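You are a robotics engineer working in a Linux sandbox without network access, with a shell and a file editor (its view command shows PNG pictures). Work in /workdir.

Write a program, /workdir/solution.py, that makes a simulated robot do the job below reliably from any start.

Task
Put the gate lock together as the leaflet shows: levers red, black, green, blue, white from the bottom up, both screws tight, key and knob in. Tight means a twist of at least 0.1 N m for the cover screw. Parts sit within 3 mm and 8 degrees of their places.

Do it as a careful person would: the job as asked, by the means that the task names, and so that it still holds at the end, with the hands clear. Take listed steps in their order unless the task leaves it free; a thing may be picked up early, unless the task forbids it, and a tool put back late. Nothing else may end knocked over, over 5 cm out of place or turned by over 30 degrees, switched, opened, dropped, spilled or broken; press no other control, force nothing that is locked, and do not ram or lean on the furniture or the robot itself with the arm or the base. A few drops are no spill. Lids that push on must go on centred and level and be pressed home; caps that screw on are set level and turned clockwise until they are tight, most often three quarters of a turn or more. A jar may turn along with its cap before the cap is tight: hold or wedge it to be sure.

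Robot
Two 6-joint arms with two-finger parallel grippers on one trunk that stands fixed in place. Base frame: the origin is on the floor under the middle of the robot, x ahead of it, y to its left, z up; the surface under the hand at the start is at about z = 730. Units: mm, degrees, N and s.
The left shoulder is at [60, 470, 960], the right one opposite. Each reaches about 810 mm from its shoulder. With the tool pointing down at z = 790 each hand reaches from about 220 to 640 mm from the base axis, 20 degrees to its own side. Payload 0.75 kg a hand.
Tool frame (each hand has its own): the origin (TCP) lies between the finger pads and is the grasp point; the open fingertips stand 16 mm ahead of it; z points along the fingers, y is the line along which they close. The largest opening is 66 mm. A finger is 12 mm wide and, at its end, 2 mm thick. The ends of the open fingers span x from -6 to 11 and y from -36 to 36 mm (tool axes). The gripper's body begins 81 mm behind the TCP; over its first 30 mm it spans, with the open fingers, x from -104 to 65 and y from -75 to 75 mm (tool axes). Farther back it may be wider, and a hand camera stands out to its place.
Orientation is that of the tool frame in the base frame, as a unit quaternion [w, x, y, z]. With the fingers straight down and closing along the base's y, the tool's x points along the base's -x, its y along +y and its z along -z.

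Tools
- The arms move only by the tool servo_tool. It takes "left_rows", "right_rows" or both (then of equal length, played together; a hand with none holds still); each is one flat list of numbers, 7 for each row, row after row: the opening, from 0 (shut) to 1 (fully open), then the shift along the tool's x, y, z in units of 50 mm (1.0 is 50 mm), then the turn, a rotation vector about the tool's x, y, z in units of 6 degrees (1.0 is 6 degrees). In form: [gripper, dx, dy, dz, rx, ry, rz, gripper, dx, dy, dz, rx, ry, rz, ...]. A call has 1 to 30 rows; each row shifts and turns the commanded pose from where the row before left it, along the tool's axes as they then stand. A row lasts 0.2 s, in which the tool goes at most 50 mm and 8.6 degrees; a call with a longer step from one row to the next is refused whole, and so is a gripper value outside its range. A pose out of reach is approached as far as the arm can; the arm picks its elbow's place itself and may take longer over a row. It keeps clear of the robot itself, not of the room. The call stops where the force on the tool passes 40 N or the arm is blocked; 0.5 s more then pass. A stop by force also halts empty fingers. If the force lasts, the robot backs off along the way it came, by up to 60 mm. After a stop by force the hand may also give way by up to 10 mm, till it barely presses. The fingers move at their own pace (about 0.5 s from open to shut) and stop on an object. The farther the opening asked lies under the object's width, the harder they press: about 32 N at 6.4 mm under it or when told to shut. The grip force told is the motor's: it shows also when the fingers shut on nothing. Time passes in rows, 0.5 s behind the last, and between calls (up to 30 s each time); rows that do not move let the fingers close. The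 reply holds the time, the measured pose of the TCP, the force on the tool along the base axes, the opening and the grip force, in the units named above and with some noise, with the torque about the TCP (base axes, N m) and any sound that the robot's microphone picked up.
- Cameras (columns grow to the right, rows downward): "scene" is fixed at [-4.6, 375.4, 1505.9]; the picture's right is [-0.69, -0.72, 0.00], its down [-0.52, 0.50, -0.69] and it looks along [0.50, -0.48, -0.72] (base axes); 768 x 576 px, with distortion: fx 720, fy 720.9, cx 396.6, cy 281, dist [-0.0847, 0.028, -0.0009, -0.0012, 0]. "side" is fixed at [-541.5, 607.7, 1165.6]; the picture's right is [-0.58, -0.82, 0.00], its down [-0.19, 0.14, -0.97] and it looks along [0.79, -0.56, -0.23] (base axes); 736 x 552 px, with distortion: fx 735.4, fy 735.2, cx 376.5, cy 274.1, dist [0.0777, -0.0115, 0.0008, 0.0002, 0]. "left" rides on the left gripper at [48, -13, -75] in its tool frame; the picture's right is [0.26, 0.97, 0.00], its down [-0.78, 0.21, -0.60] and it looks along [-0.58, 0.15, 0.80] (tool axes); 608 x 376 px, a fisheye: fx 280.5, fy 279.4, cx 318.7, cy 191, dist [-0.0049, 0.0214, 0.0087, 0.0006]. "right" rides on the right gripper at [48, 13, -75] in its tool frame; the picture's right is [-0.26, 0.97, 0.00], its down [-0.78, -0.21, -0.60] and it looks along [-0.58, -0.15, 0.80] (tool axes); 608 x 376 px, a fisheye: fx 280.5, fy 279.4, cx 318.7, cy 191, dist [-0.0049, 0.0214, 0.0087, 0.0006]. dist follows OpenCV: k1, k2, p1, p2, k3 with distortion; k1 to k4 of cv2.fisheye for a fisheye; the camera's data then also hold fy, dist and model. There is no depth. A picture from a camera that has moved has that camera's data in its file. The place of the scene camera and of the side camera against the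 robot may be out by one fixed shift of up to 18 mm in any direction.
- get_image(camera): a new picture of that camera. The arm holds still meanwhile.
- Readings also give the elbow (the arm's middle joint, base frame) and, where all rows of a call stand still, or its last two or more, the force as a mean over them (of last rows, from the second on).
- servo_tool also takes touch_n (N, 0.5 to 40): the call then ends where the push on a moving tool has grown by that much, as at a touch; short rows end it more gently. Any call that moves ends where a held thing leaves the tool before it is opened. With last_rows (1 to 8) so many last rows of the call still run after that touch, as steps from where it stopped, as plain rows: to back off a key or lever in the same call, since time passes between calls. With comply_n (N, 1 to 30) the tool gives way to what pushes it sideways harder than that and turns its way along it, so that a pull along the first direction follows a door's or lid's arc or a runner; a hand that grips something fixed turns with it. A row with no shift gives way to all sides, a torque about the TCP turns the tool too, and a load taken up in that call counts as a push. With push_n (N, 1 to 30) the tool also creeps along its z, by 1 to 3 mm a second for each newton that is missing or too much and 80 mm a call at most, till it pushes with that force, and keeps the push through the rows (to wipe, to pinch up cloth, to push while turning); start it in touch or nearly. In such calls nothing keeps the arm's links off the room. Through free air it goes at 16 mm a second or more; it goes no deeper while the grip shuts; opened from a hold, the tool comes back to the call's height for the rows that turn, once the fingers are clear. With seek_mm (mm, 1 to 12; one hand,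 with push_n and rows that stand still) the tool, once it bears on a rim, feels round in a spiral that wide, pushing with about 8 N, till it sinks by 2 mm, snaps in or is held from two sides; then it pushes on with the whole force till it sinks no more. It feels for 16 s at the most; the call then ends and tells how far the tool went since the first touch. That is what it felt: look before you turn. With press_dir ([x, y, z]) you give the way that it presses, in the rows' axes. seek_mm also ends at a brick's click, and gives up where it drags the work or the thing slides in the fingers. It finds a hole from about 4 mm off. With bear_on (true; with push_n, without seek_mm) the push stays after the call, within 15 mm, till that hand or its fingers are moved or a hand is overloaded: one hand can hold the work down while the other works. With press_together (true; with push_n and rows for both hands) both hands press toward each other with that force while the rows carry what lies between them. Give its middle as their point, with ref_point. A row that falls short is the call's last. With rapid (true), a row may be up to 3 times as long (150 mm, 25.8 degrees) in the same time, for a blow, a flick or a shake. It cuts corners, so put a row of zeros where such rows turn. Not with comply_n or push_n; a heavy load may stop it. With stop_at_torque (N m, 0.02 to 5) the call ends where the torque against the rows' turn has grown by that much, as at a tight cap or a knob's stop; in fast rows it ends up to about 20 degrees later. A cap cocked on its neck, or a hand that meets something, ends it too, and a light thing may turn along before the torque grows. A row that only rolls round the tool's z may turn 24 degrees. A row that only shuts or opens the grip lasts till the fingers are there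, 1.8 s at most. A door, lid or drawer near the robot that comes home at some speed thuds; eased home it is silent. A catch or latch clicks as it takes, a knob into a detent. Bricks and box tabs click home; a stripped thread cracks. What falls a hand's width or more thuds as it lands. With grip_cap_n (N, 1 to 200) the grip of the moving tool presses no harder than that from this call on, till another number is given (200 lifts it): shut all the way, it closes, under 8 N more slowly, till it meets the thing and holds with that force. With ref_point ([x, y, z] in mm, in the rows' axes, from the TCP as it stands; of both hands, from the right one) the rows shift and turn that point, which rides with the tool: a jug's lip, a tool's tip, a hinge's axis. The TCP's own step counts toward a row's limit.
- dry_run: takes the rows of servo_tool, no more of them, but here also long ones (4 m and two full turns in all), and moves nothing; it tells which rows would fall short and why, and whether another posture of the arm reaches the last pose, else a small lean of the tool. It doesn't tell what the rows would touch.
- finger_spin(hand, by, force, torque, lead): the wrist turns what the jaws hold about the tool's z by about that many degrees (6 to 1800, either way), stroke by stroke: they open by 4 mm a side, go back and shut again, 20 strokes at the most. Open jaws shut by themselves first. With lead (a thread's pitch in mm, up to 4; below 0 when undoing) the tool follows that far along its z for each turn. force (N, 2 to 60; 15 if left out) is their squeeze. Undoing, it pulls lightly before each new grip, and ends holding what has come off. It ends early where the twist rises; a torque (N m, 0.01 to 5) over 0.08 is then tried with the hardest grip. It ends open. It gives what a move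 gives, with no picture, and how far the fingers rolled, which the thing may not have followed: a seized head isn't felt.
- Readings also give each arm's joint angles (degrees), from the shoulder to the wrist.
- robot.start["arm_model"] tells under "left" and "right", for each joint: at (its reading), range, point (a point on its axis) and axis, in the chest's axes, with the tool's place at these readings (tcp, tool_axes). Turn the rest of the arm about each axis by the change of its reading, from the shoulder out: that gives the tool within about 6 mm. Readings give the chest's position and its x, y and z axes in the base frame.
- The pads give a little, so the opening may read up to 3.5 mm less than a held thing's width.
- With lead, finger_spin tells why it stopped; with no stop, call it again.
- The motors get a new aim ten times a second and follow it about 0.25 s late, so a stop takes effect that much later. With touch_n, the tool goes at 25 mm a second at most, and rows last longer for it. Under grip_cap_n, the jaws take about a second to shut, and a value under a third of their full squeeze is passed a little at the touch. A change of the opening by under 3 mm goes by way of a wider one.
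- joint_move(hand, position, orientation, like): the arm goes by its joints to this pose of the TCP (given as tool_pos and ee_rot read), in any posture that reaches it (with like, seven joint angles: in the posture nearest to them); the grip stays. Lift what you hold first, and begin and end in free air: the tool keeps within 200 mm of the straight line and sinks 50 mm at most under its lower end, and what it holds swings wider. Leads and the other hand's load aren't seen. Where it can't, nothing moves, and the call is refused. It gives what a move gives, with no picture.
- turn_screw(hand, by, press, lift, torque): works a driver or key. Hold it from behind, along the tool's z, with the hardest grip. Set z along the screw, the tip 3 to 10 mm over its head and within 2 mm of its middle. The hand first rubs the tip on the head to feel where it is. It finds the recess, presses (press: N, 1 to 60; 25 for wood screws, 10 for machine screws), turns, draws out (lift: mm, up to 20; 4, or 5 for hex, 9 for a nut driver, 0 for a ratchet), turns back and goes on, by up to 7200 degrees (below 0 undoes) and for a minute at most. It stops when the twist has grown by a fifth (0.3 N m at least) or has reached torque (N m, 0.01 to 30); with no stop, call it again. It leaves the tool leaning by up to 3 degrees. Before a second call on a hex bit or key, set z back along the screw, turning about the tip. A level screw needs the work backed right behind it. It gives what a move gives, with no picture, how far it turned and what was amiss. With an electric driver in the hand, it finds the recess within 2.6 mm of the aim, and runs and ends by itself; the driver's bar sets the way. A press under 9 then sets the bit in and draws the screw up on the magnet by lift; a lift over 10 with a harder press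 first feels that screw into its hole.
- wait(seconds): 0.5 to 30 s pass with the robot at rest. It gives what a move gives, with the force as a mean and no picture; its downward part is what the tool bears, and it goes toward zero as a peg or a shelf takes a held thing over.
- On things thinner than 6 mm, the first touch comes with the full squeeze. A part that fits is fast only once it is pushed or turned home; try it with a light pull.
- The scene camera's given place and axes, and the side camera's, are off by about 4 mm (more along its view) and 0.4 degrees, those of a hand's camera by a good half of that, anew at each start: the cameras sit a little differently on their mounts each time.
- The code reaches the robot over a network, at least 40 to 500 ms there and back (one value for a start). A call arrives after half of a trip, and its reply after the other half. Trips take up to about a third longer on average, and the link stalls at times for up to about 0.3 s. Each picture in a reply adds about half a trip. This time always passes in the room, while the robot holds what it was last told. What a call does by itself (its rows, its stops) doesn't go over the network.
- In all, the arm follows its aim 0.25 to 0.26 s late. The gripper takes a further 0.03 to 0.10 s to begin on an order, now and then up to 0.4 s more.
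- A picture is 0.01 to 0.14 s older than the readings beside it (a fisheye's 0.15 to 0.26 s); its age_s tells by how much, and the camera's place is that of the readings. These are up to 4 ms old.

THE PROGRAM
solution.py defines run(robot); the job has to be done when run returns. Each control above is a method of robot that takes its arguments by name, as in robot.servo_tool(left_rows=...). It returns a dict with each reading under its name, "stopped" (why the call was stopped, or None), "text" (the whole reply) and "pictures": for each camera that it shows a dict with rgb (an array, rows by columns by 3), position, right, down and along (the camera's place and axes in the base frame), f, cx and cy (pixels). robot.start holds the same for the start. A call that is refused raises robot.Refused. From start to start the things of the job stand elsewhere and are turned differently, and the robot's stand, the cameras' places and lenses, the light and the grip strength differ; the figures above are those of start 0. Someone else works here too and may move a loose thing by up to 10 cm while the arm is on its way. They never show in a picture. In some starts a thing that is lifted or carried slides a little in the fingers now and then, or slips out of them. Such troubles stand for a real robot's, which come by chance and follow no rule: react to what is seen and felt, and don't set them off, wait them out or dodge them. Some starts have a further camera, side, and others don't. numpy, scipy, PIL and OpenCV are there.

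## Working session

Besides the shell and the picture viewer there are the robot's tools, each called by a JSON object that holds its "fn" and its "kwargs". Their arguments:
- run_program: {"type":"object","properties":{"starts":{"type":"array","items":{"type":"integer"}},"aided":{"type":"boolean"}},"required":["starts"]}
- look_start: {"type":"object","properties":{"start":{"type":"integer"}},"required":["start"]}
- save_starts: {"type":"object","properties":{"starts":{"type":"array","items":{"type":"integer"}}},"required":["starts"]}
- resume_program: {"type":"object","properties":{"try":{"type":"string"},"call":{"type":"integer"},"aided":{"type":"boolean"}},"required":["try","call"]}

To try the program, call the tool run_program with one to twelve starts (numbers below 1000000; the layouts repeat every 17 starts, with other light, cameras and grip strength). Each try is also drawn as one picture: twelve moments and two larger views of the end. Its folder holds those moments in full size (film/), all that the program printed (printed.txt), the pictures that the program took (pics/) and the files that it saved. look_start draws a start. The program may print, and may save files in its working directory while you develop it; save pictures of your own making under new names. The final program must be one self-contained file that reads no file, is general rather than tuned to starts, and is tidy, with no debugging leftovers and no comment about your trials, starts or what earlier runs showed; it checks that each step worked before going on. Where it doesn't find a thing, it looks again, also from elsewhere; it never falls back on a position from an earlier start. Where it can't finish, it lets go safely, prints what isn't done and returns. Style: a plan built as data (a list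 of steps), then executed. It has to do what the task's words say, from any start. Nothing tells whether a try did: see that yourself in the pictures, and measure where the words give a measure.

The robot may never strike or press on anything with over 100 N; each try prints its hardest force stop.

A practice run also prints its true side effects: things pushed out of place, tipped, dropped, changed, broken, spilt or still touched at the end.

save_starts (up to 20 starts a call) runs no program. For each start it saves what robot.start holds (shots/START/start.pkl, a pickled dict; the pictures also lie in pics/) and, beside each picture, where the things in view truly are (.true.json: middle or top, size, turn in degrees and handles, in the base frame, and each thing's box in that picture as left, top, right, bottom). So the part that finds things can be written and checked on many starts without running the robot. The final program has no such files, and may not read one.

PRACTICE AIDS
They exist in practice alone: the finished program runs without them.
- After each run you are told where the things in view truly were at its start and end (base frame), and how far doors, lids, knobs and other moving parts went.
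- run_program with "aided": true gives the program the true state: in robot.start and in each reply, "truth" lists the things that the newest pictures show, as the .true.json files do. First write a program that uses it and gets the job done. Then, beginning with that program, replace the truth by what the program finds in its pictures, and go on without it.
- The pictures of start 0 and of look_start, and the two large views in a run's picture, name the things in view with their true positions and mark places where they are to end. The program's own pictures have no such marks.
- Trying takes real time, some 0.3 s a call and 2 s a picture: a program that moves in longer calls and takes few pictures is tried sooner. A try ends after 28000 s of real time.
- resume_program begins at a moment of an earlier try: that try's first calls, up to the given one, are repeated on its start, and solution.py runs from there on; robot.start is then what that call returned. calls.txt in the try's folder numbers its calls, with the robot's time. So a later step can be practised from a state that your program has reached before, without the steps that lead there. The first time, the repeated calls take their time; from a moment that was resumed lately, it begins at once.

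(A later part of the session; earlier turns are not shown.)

View /workdir/m1.png

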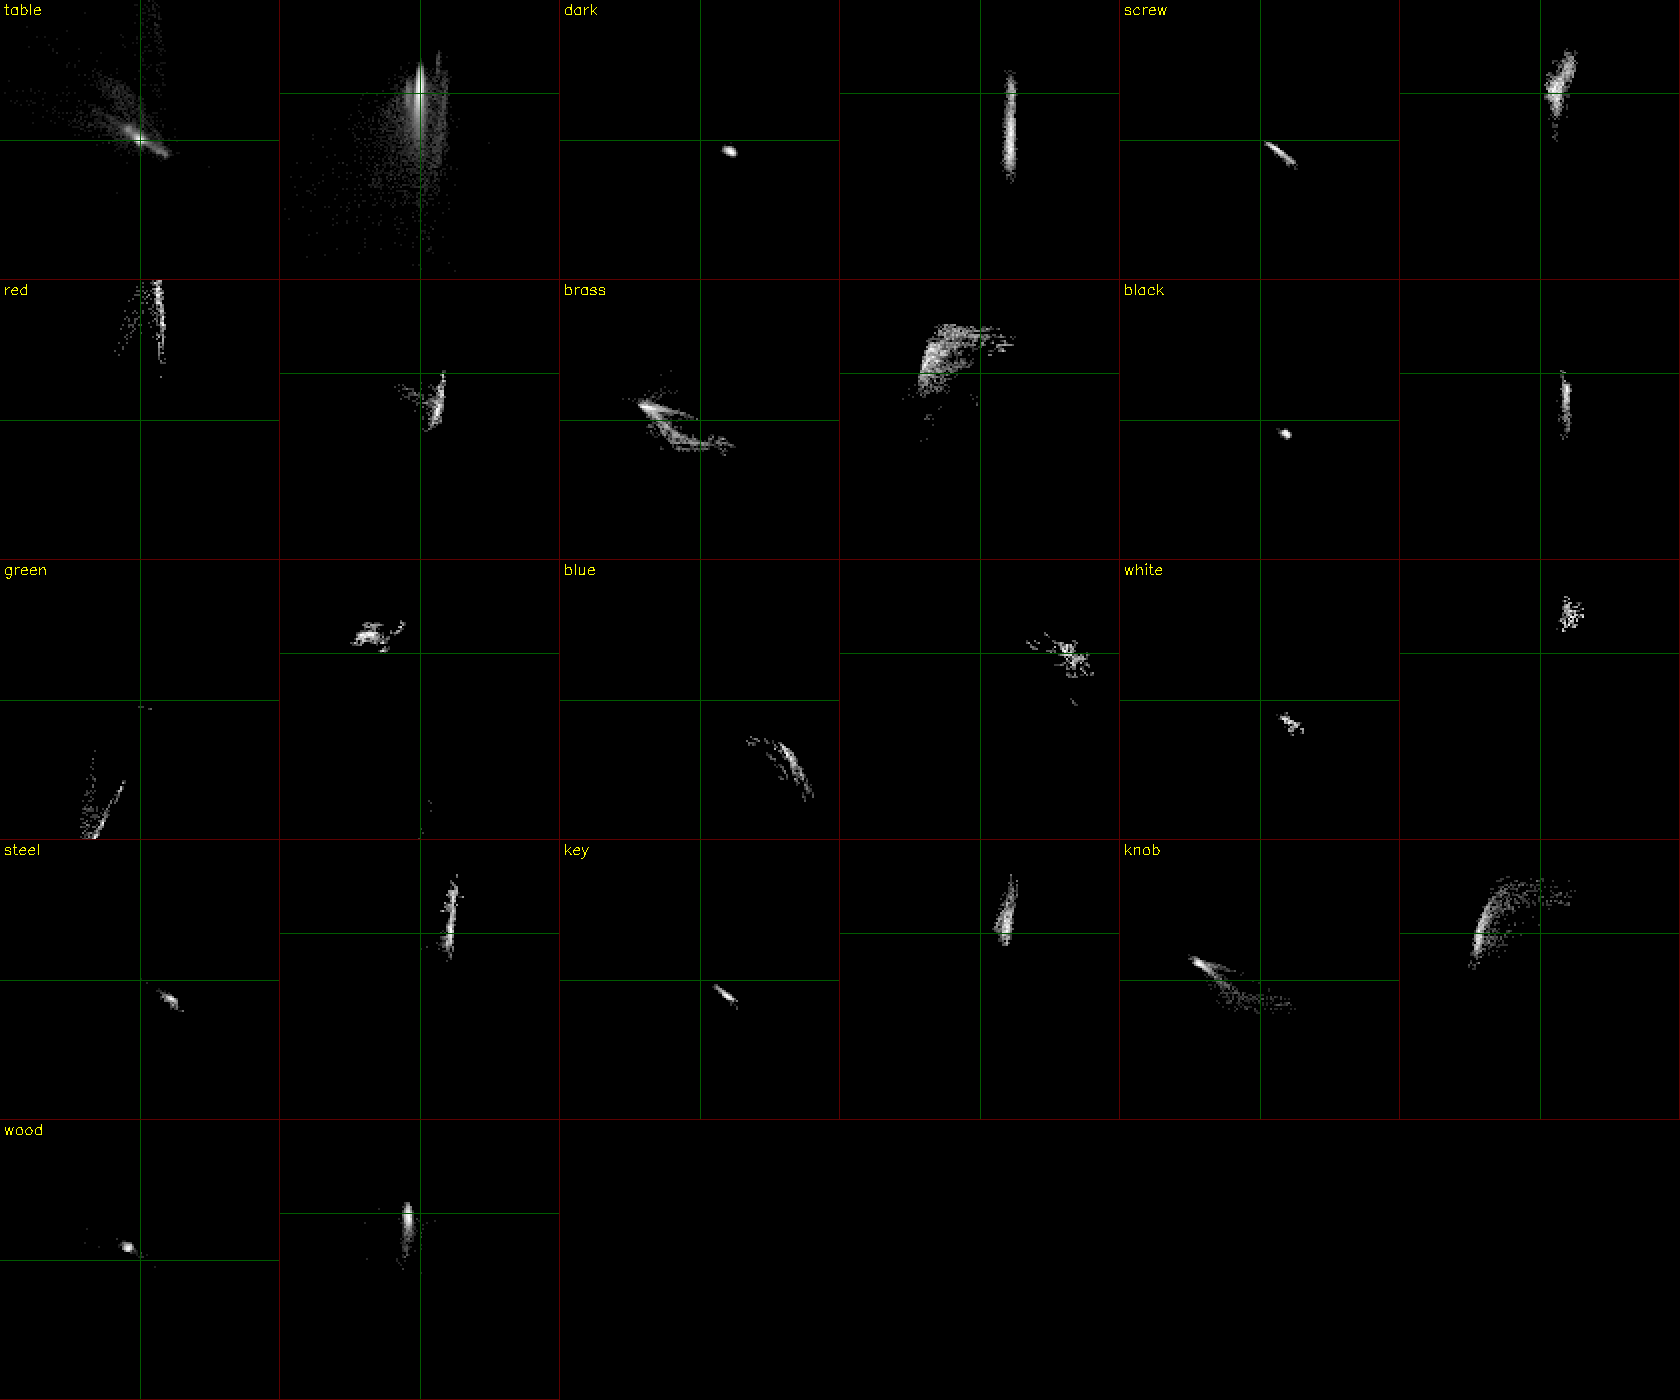

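```bash
cd /workdir; wc -l src/*.py dev/*.py; cat build.py; cat src/0*.py src/10_geometry.py src/20_shapes.py src/25_models.py
```

```text
   139 src/10_geometry.py
   128 src/20_shapes.py
    97 src/25_models.py
   196 src/30_vision.py
   223 src/50_arm.py
    74 src/55_calibration.py
    85 src/60_parts.py
    58 src/70_scene.py
   110 src/75_routes.py
   151 src/80_skills.py
    45 src/90_plan.py
    35 dev/bundle.py
     6 dev/c1.py
    29 dev/c2.py
    11 dev/c3.py
    43 dev/cam.py
    28 dev/d1.py
    11 dev/d2.py
    20 dev/data.py
    48 dev/ex.py
    29 dev/f1.py
    56 dev/f2.py
    10 dev/f3.py
     6 dev/f4.py
    11 dev/h1.py
   112 dev/harness.py
    10 dev/k1.py
    21 dev/k2.py
    23 dev/k3.py
    40 dev/k4.py
    40 dev/kin.py
    28 dev/l1.py
    19 dev/l2.py
    24 dev/l3.py
    21 dev/l4.py
  1306 dev/lock.py
     8 dev/models0.py
    18 dev/mont.py
    25 dev/p1.py
    11 dev/p2.py
    14 dev/p3.py
    30 dev/pf.py
    28 dev/rect.py
    33 dev/s1.py
   143 dev/shape.py
    15 dev/showidx.py
    13 dev/showlog.py
    55 dev/sim.py
    15 dev/sim2.py
    24 dev/t1.py
    11 dev/t2.py
    17 dev/t3.py
    11 dev/t4.py
    32 dev/t5.py
    25 dev/t6.py
    11 dev/t7.py
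    14 dev/t8.py
    43 dev/util.py
     8 dev/v2.py
    25 dev/vf.py
    24 dev/x1.py
    16 dev/x10.py
    24 dev/x2.py
    43 dev/x3.py
    22 dev/x4.py
     7 dev/x5.py
    27 dev/x6.py
    37 dev/x7.py
    22 dev/x8.py
    20 dev/x9.py
  4164 total
import sys,glob
src=''.join(open(f).read() for f in sorted(glob.glob('/workdir/src/*.py')))
open('/workdir/dev/lock.py','w').write(src)
if sys.argv[1:]==['final']: open('/workdir/solution.py','w').write(src)
elif sys.argv[1:]:
    extra=open('/workdir/dev/harness.py').read()+open(sys.argv[1]).read()+'\n'+'\n'.join(sys.argv[2:])+'\n'
    open('/workdir/solution.py','w').write(src+'\n\n'+extra)
"""Put the gate lock together with two arms, guided by the hand cameras.

Every thing is a small solid model that is found by its colours and then fitted to the edges in a
picture. The same fits calibrate the arms. Poses are 4x4 matrices, in mm and degrees.
"""
import functools
import itertools
import math
from dataclasses import dataclass, field

import cv2
import numpy as np
from scipy.spatial.transform import Rotation

TABLE = 730.0


# ---------------------------------------------------------------- geometry

def frame(rotation=None, position=(0, 0, 0)):
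    pose = np.eye(4)
    pose[:3, 3] = position
    if rotation is not None:
        pose[:3, :3] = rotation
    return pose


def shift(x=0, y=0, z=0):
    return frame(None, (x, y, z))


def turn(axis, degrees):
    i, j = {"x": (1, 2), "y": (2, 0), "z": (0, 1)}[axis]
    c, s = math.cos(math.radians(degrees)), math.sin(math.radians(degrees))
    pose = np.eye(4)
    pose[i, i], pose[i, j], pose[j, i], pose[j, j] = c, -s, s, c
    return pose


def inv(pose):
    return frame(pose[:3, :3].T, -pose[:3, :3].T @ pose[:3, 3])


def apply(pose, points):
    return np.asarray(points, float) @ pose[:3, :3].T + pose[:3, 3]


def twist(x):
    """The pose for a shift and a rotation vector."""
    return frame(cv2.Rodrigues(np.radians(x[3:]))[0], x[:3])


def untwist(pose):
    return np.r_[pose[:3, 3], np.degrees(Rotation.from_matrix(pose[:3, :3]).as_rotvec())]


def adjoint(pose):
    """Carries small twists from the pose's own axes into those that it is given in."""
    rotation = pose[:3, :3]
    matrix = np.zeros((6, 6))
    matrix[:3, :3] = matrix[3:, 3:] = rotation
    matrix[:3, 3:] = np.radians(np.cross(pose[:3, 3], rotation.T).T)
    return matrix


def unit(vectors):
    return vectors / (np.linalg.norm(vectors, axis=-1, keepdims=True) + 1e-12)


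def angle(a, b):
    return math.degrees(math.acos(np.clip(a @ b, -1, 1)))


def heading(pose):
    return math.degrees(math.atan2(pose[1, 0], pose[0, 0]))


def level(pose, height):
    return shift(*pose[:2, 3], height) @ turn("z", heading(pose))


def raised(pose, by):
    return shift(z=by) @ pose


def rescale(value, low, high):
    """0 at low, 1 at high, clipped."""
    return np.clip((value - low) / (high - low), 0, 1)


UP = np.array([0.0, 0.0, 1.0])
DOWN = turn("y", 180)


# ---------------------------------------------------------------- kinematics

SHOULDERS = {"left": (60, 470, 960), "right": (60, -470, 960)}
UPPER_ARM, FOREARM, HAND, ELBOW_OFFSET = 305.9, 300.0, 199.8, 11.3
JOINT_LOW = np.array([-170, -100, 24, -115, 10, -170])
JOINT_HIGH = np.array([170, 70, 140, 115, 121, 170])
JOINT_AXES = (2, 1, 1, 2, 1, 2)
JOINT_SIGNS = {"left": (-1, 1, 1, -1, 1, -1), "right": (1, 1, 1, 1, 1, 1)}


def joint_frames(hand, q):
    """The frames of the six joints, then that of the tool."""
    links = (turn("z", q[0]), turn("y", q[1] + ELBOW_OFFSET),
             shift(z=UPPER_ARM) @ turn("y", q[2] - ELBOW_OFFSET), turn("z", q[3]),
             shift(z=FOREARM) @ turn("y", q[4]), turn("z", q[5]), shift(z=HAND))
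    return list(itertools.accumulate(links, np.matmul, initial=shift(*SHOULDERS[hand])))[1:]


def forward(hand, q):
    return joint_frames(hand, q)[-1]


def wrist_reach(hand, pose):
    """The wrist's place as seen from the shoulder."""
    return pose[:3, 3] - HAND * pose[:3, 2] - SHOULDERS[hand]


def inverse(hand, pose):
    """Joint angles, elbow up; the arm is stretched toward a pose that lies too far."""
    wrist = wrist_reach(hand, pose)
    d = np.clip(np.linalg.norm(wrist), 50, UPPER_ARM + FOREARM - 0.01)
    base = math.degrees(math.atan2(wrist[1], wrist[0]))
    lean = angle(unit(wrist), UP)
    upper = lean - math.degrees(math.acos((UPPER_ARM**2 + d * d - FOREARM**2) / (2 * UPPER_ARM * d)))
    lower = lean + math.degrees(math.acos((FOREARM**2 + d * d - UPPER_ARM**2) / (2 * FOREARM * d)))
    m = (turn("z", base) @ turn("y", lower))[:3, :3].T @ pose[:3, :3]
    return np.array([base, upper - ELBOW_OFFSET, lower - upper + ELBOW_OFFSET,
                     math.degrees(math.atan2(m[1, 2], m[0, 2])), angle(m[:, 2], UP),
                     math.degrees(math.atan2(m[2, 1], -m[2, 0]))])


def joint_margin(hand, pose):
    """How many degrees the nearest joint limit is off; below zero where the pose is out of reach."""
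    q = inverse(hand, pose)
    return min(np.min(q - JOINT_LOW), np.min(JOINT_HIGH - q))


# ---------------------------------------------------------------- solid models

def circle(x, y, radius, sides):
    a = np.arange(sides) * 2 * np.pi / sides
    radius *= 1 + (np.pi / sides) ** 2 / 3
    return np.c_[x + radius * np.cos(a), y + radius * np.sin(a)]


def prism(outline, z0, z1):
    return np.array([np.c_[outline, np.full(len(outline), z)] for z in (z0, z1)], float)


def box(x0, x1, y0, y1, z0, z1):
    return prism([(x0, y0), (x1, y0), (x1, y1), (x0, y1)], z0, z1)


def lathe(profile, x=0, y=0, sides=16):
    return np.array([np.c_[circle(x, y, r, sides), np.full(sides, z)] for r, z in profile])


def rod(x, y, radius, z0, z1, sides=16):
    return lathe([(radius, z0), (radius, z1)], x, y, sides)


def area_normal(ring):
    return np.cross(ring - ring[0], np.roll(ring, -1, 0) - ring[0]).sum(0)


class Shape:
    """Pieces, each a stack of rings and a kind: a material, "hole", "pit" or a flat "mark"."""

    def __init__(self, pieces, step=2.0):
        self.pieces = pieces
        lines, faces = [], []
        for rings, kind in pieces:
            if area_normal(rings[0]) @ (rings[-1] - rings[0]).mean(0) < 0:
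                rings = rings[:, ::-1]
            lines += self._lines(rings, kind)
            faces += self._faces(rings, kind)
        self.triangles, self.normals, self.signs, self.kinds = map(np.array, zip(*faces))
        start, end, first, second, marked = map(np.array, zip(*lines))
        lengths = np.linalg.norm(end - start, axis=1)
        counts = np.maximum(1, np.round(lengths / step)).astype(int)
        line = np.repeat(np.arange(len(counts)), counts)
        along = np.concatenate([(np.arange(n) + 0.5) / n for n in counts])
        self.points = start[line] + (end - start)[line] * along[:, None]
        self.tangents = unit(end - start)[line]
        self.lengths = (lengths / counts)[line]
        self.sides = first[line], second[line]
        self.sharp = (((first * second).sum(1) < 0.8) | marked)[line]
        solids = [rings for rings, kind in pieces if kind not in ("hole", "pit", "mark")]
        self.corners = np.concatenate([rings.reshape(-1, 3) for rings in solids])
        self.middle = (self.corners.min(0) + self.corners.max(0)) / 2
        self.radius = np.linalg.norm(self.corners - self.middle, axis=1).max()
        self.blocks = np.array([self._block(rings) for rings in solids])

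    @staticmethod
    def _normals(rings, kind):
        """Outward normals of the bottom cap, the side faces and the top cap."""
        following = np.roll(rings, -1, 1)
        sides = unit(np.cross(following[1:] - rings[:-1], rings[1:] - following[:-1]))
        top, bottom = unit(area_normal(rings[-1])), -unit(area_normal(rings[0]))
        return top if kind == "pit" else bottom, -sides if kind in ("hole", "pit") else sides, top

    def _lines(self, rings, kind):
        bottom, sides, top = self._normals(rings, kind)
        levels, n = rings.shape[:2]
        if kind == "mark":
            return [(rings[-1, j - 1], rings[-1, j], top, top, True) for j in range(n)]
        normals = np.concatenate([np.tile(bottom, (1, n, 1)), sides, np.tile(top, (1, n, 1))])
        return ([(rings[i, j], rings[i, (j + 1) % n], normals[i, j], normals[i + 1, j], False)
                 for i in range(levels) for j in range(n)]
                + [(rings[i, j], rings[i + 1, j], sides[i, j - 1], sides[i, j], False)
                   for i in range(levels - 1) for j in range(n)])

    def _faces(self, rings, kind):
        """Triangles with a sign: the caps of holes and pits cancel the faces that they lie in."""
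        if kind == "mark":
            return []
        bottom, sides, top = self._normals(rings, kind)
        levels, n = rings.shape[:2]
        faces = []
        for i, j in itertools.product(range(levels - 1), range(n)):
            a, b, c, d = rings[i, j], rings[i, (j + 1) % n], rings[i + 1, (j + 1) % n], rings[i + 1, j]
            faces += [((a, b, c), sides[i, j], 1, kind), ((a, c, d), sides[i, j], 1, kind)]
        for ring, normal, cut in ((rings[0], bottom, kind == "hole"), (rings[-1], top, kind in ("hole", "pit"))):
            areas = np.cross(ring[1:-1] - ring[0], ring[2:] - ring[0]) @ top
            faces += [((ring[0], ring[j], ring[j + 1]), normal, np.sign(area) * (-1 if cut else 1), kind)
                      for j, area in enumerate(areas, 1) if abs(area) > 1e-6]
        return faces

    @staticmethod
    def _block(rings):
        """A box around a piece (middle, half size, radius of its upright edges) for clearances."""
        low, high = rings.min((0, 1)), rings.max((0, 1))
        half = (high - low) / 2
        return np.r_[(low + high) / 2, half, half[0] if abs(half[0] - half[1]) < 0.01 < rings.shape[1] - 8 else 0]

    def hits(self, eye, points):
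        """Which faces, of those that are turned to the eye, lie between it and each point."""
        facing = np.flatnonzero(((eye - self.triangles[:, 0]) * self.normals).sum(1) > 0)
        corners = self.triangles[facing] - eye
        planes = np.cross(corners, np.roll(corners, -1, 1))
        volume = (planes[:, 0] * corners[:, 2]).sum(1)
        planes = (planes * np.sign(volume)[:, None, None]).astype(np.float32)
        rays = (points - eye - 0.7 * unit(points - eye) + (3e-4, 6e-4, 1e-4)).astype(np.float32)
        a, b, c = (rays @ planes[:, k].T for k in range(3))
        return facing, (a > 0) & (b > 0) & (c > 0) & (a + b + c > np.abs(volume).astype(np.float32))

    def hides(self, eye, points):
        facing, crossed = self.hits(eye, points)
        return crossed @ self.signs[facing].astype(np.float32) > 0.5

    def seen_edges(self, eye):
        view = unit(eye - self.points)
        a, b = ((view * normals).sum(1) for normals in self.sides)
        index = np.flatnonzero(np.where(self.sharp, (a > 0.03) | (b > 0.03), a * b < 0))
        return index[~self.hides(eye, self.points[index] + 0.15 * (self.sides[0] + self.sides[1])[index])]

    def distance(self, points):
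        """Rough distance of each point from the solid, below zero inside."""
        rounding = self.blocks[:, 6]
        d = np.abs(points[:, None] - self.blocks[:, :3]) - self.blocks[:, 3:6]
        dx, dy, dz = d[..., 0] + rounding, d[..., 1] + rounding, d[..., 2]
        flat = np.hypot(np.maximum(dx, 0), np.maximum(dy, 0)) + np.minimum(np.maximum(dx, dy), 0) - rounding
        return (np.hypot(np.maximum(flat, 0), np.maximum(dz, 0)) + np.minimum(np.maximum(flat, dz), 0)).min(1)


# The origin of each model lies in its bottom face. The case's x points to the end with the gaps.

CASE = Shape([
    (box(-85, 85, -60, -56, 0, 29), "dark"), (box(-85, 85, 56, 60, 0, 29), "dark"),
    (box(-85, -81, -56, 56, 0, 29), "dark"), (box(-81, 85, -56, 56, 0, 4), "dark"),
    (box(81, 85, -56, -16, 4, 29), "dark"), (box(81, 85, 12, 35, 4, 29), "dark"),
    (box(81, 85, 54.6, 56, 4, 29), "dark"),
    (rod(-68, 43, 7.6, 4, 29), "dark"), (rod(-68, 43, 2.6, 12, 29, 12), "pit"),
    (rod(66, -43, 7.6, 4, 29), "dark"), (rod(66, -43, 2.6, 12, 29, 12), "pit"),
    (lathe([(3.9, 4), (3.9, 35), (2.7, 37)], -40, -2), "dark"), (rod(2, -36, 1.9, 4, 27, 12), "dark"),
    (lathe([(3, 4), (3, 34.5), (1.8, 36.5)], 66, 23, 12), "dark"),
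    (rod(-18, 32, 13.6, 4, 8.2, 24), "dark"), (rod(-18, 32, 10.4, 4, 8.2, 24), "pit"),
    (box(-48, -44.7, 24.4, 55.5, 4, 14), "dark"), (box(10.5, 30, 41.7, 44.8, 4, 14), "dark")], 2.5)

BOLT = Shape([
    (box(22, 78, -12.7, 12.7, 0, 24.5), "steel"), (box(-78, 22, -11.8, 11.8, 0, 3.5), "steel"),
    (box(-75, -47.4, -5, 5, 0, 3.5), "hole"), (box(-20.8, -15.2, -2.8, 2.8, 3.5, 23.5), "steel")])

LATCH = Shape([
    (prism([(30, 0), (72, 0), (72, 4), (57.6, 23.5), (30, 23.5)], -8.75, 8.75)[..., [0, 2, 1]], "steel"),
    (box(-72, 30, 2, 9.4, 0, 11), "steel"), (box(-72, -64.5, -21.4, 2, 0, 17), "steel")])

RING = Shape([(rod(0, 0, 9.2, 0, 9, 20), "brass"), (rod(0, 0, 2.75, 0, 9, 12), "hole")], 1.0)

FOLLOWER = Shape([
    (rod(0, 0, 10.2, 0, 24.5, 24), "brass"), (box(-4.3, 4.3, -4.3, 4.3, 0, 24.5), "hole"),
    (box(-16.2, -8.4, -10.5, 10.5, 6.2, 16.3), "brass")], 1.2)

KEYHOLE = np.r_[np.roll(circle(2, -36.3, 6.1, 12), 2, 0)[:-1], [(-1.1, -54.5), (5.1, -54.5)]]
COVER = Shape([
    (box(-85, 85, -60, 60, 0, 2.6), "dark"), (lathe([(16, 2.6), (16, 9.3), (13.1, 12.7)], -18, 32, 24), "brass"),
    (rod(-18, 32, 6.05, 0, 12.7), "hole"), (prism(KEYHOLE, 0, 2.6), "hole"),
    (rod(-68, 43, 3.4, 0, 2.6, 12), "hole"), (rod(66, -43, 3.4, 0, 2.6, 12), "hole"),
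    (rod(-40, -2, 4.55, 0, 2.6, 12), "hole"), (rod(66, 23, 3.7, 0, 2.6, 12), "hole")])

SCREW = Shape([
    (rod(0, 0, 3, 0, 19.5, 12), "steel"),
    (lathe([(5.4, 19.5), (5.4, 22), (5.05, 23), (4.3, 23.7), (3, 24)]), "steel")], 0.8)

KEY = Shape([
    (rod(0, 68, 17.85, -2.9, 2.9, 24)[..., [2, 0, 1]], "steel"),
    (rod(0, 68, 13.2, -2.9, 2.9, 24)[..., [2, 0, 1]], "hole"),
    (rod(0, 0, 4.7, 0, 52.3), "steel"), (box(-1.75, 1.75, -16.2, -4.1, 0.8, 15), "steel")], 1.5)

KNOB = Shape([
    (box(-4, 4, -4, 4, 0, 31), "steel"), (rod(0, 0, 10.8, 31, 37, 20), "brass"), (rod(0, 0, 8, 37, 44), "brass"),
    (lathe([(11, 44), (17, 47), (20.9, 51), (23, 57), (22.2, 62), (19, 68), (10, 71.5), (2, 72.5)], sides=24), "brass")],
    1.5)

KEY_BLOCK = Shape([(box(-50, 150, -27, 27, -6, 24), "wood")], 4)
RAILS = Shape([(box(2, 15, -130, 130, -14, 0), "wood"), (box(37, 50, -130, 130, -14, 0), "wood")], 4)

LEVER_THICKNESS = 3.6


def lever(belly, gate):
    """The origin lies in the pivot hole; the belly and the gate in the window differ by colour."""
    low, high = gate - 3.6, gate + 3.6
    body = [(-11, -15), (22.3, -15), (34.1, -15 - belly), (50.1, -15 - belly), (61.5, -15), (66, -15), (66, 15),
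            (-11, 15)]
    window = [(30.1, -11.6), (38, -11.6), (38, low), (48.1, low), (48.1, -11.6), (56, -11.6), (56, 5.7),
              (48.1, 5.7), (48.1, high), (38, high), (38, 5.7), (30.1, 5.7)]
    top = LEVER_THICKNESS
    return Shape([(prism(body, 0, top), "brass"), (rod(0, 0, 4.6, 0, top), "hole"), (prism(window, 0, top), "hole"),
                  (box(8.1, 25.9, -15, 15, top, top + 0.05), "mark")], 1.5)


def finger_pieces(side, grow=0.0):
    """One finger, its tip on the tool's middle plane: a wedge, a knuckle and a base."""
    g = grow
    wedge = np.array([[(22.8 + g, 7.3 - g, -57), (23.3 + g, 32.8 + g, -57), (-21.6 - g, 32.8 + g, -57),
                       (-27.6 - g, 7.3 - g, -57)],
                      [(8.8 + g, -g, 16 + g), (8.8 + g, 1.5 + g, 16 + g), (-1.2 - g, 1.5 + g, 16 + g),
                       (-1.2 - g, -g, 16 + g)]])
    knuckle = rod(18.8, -49.9, 8.8 + g, 7.3 - g, 25.7 + g, 20)[..., [0, 2, 1]]
    window = np.array([[(2.5, 1.75 + y, -1.6), (11, 6.1 + y, -45), (-13.3, 6.1 + y, -45)] for y in (0.01, -0.01)])
    pieces = [(wedge, "dark"), (knuckle, "dark"), (box(-22, 23, 7, 34, -90, -57), "dark"), (window, "mark")]
    return [(rings * (1, side, 1), kind) for rings, kind in pieces]


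FINGERS = {side: Shape(finger_pieces(side), 1.5) for side in (-1, 1)}
FINGER_SHADOWS = {side: Shape(finger_pieces(side, 1.0)[:3], 50) for side in (-1, 1)}


def finger_shadows(tool, width):
    return [(FINGER_SHADOWS[side], tool @ shift(y=side * width / 2)) for side in (-1, 1)]


def finger_pair(width):
    """The edges of both fingers that stand out well in the hand's own picture."""
    shape = Shape([(rings + (0, side * width / 2, 0), kind) for side in (-1, 1) for rings, kind in finger_pieces(side)],
                  1.5)
    x, z = shape.points[:, 0], shape.points[:, 2]
    shape.lengths = shape.lengths * ((z > -36) | ((z > -50) & (x < -15)) | ((z > -57) & (x > 24)))
    return shapecat: 'src/0*.py': No such file or directory
```

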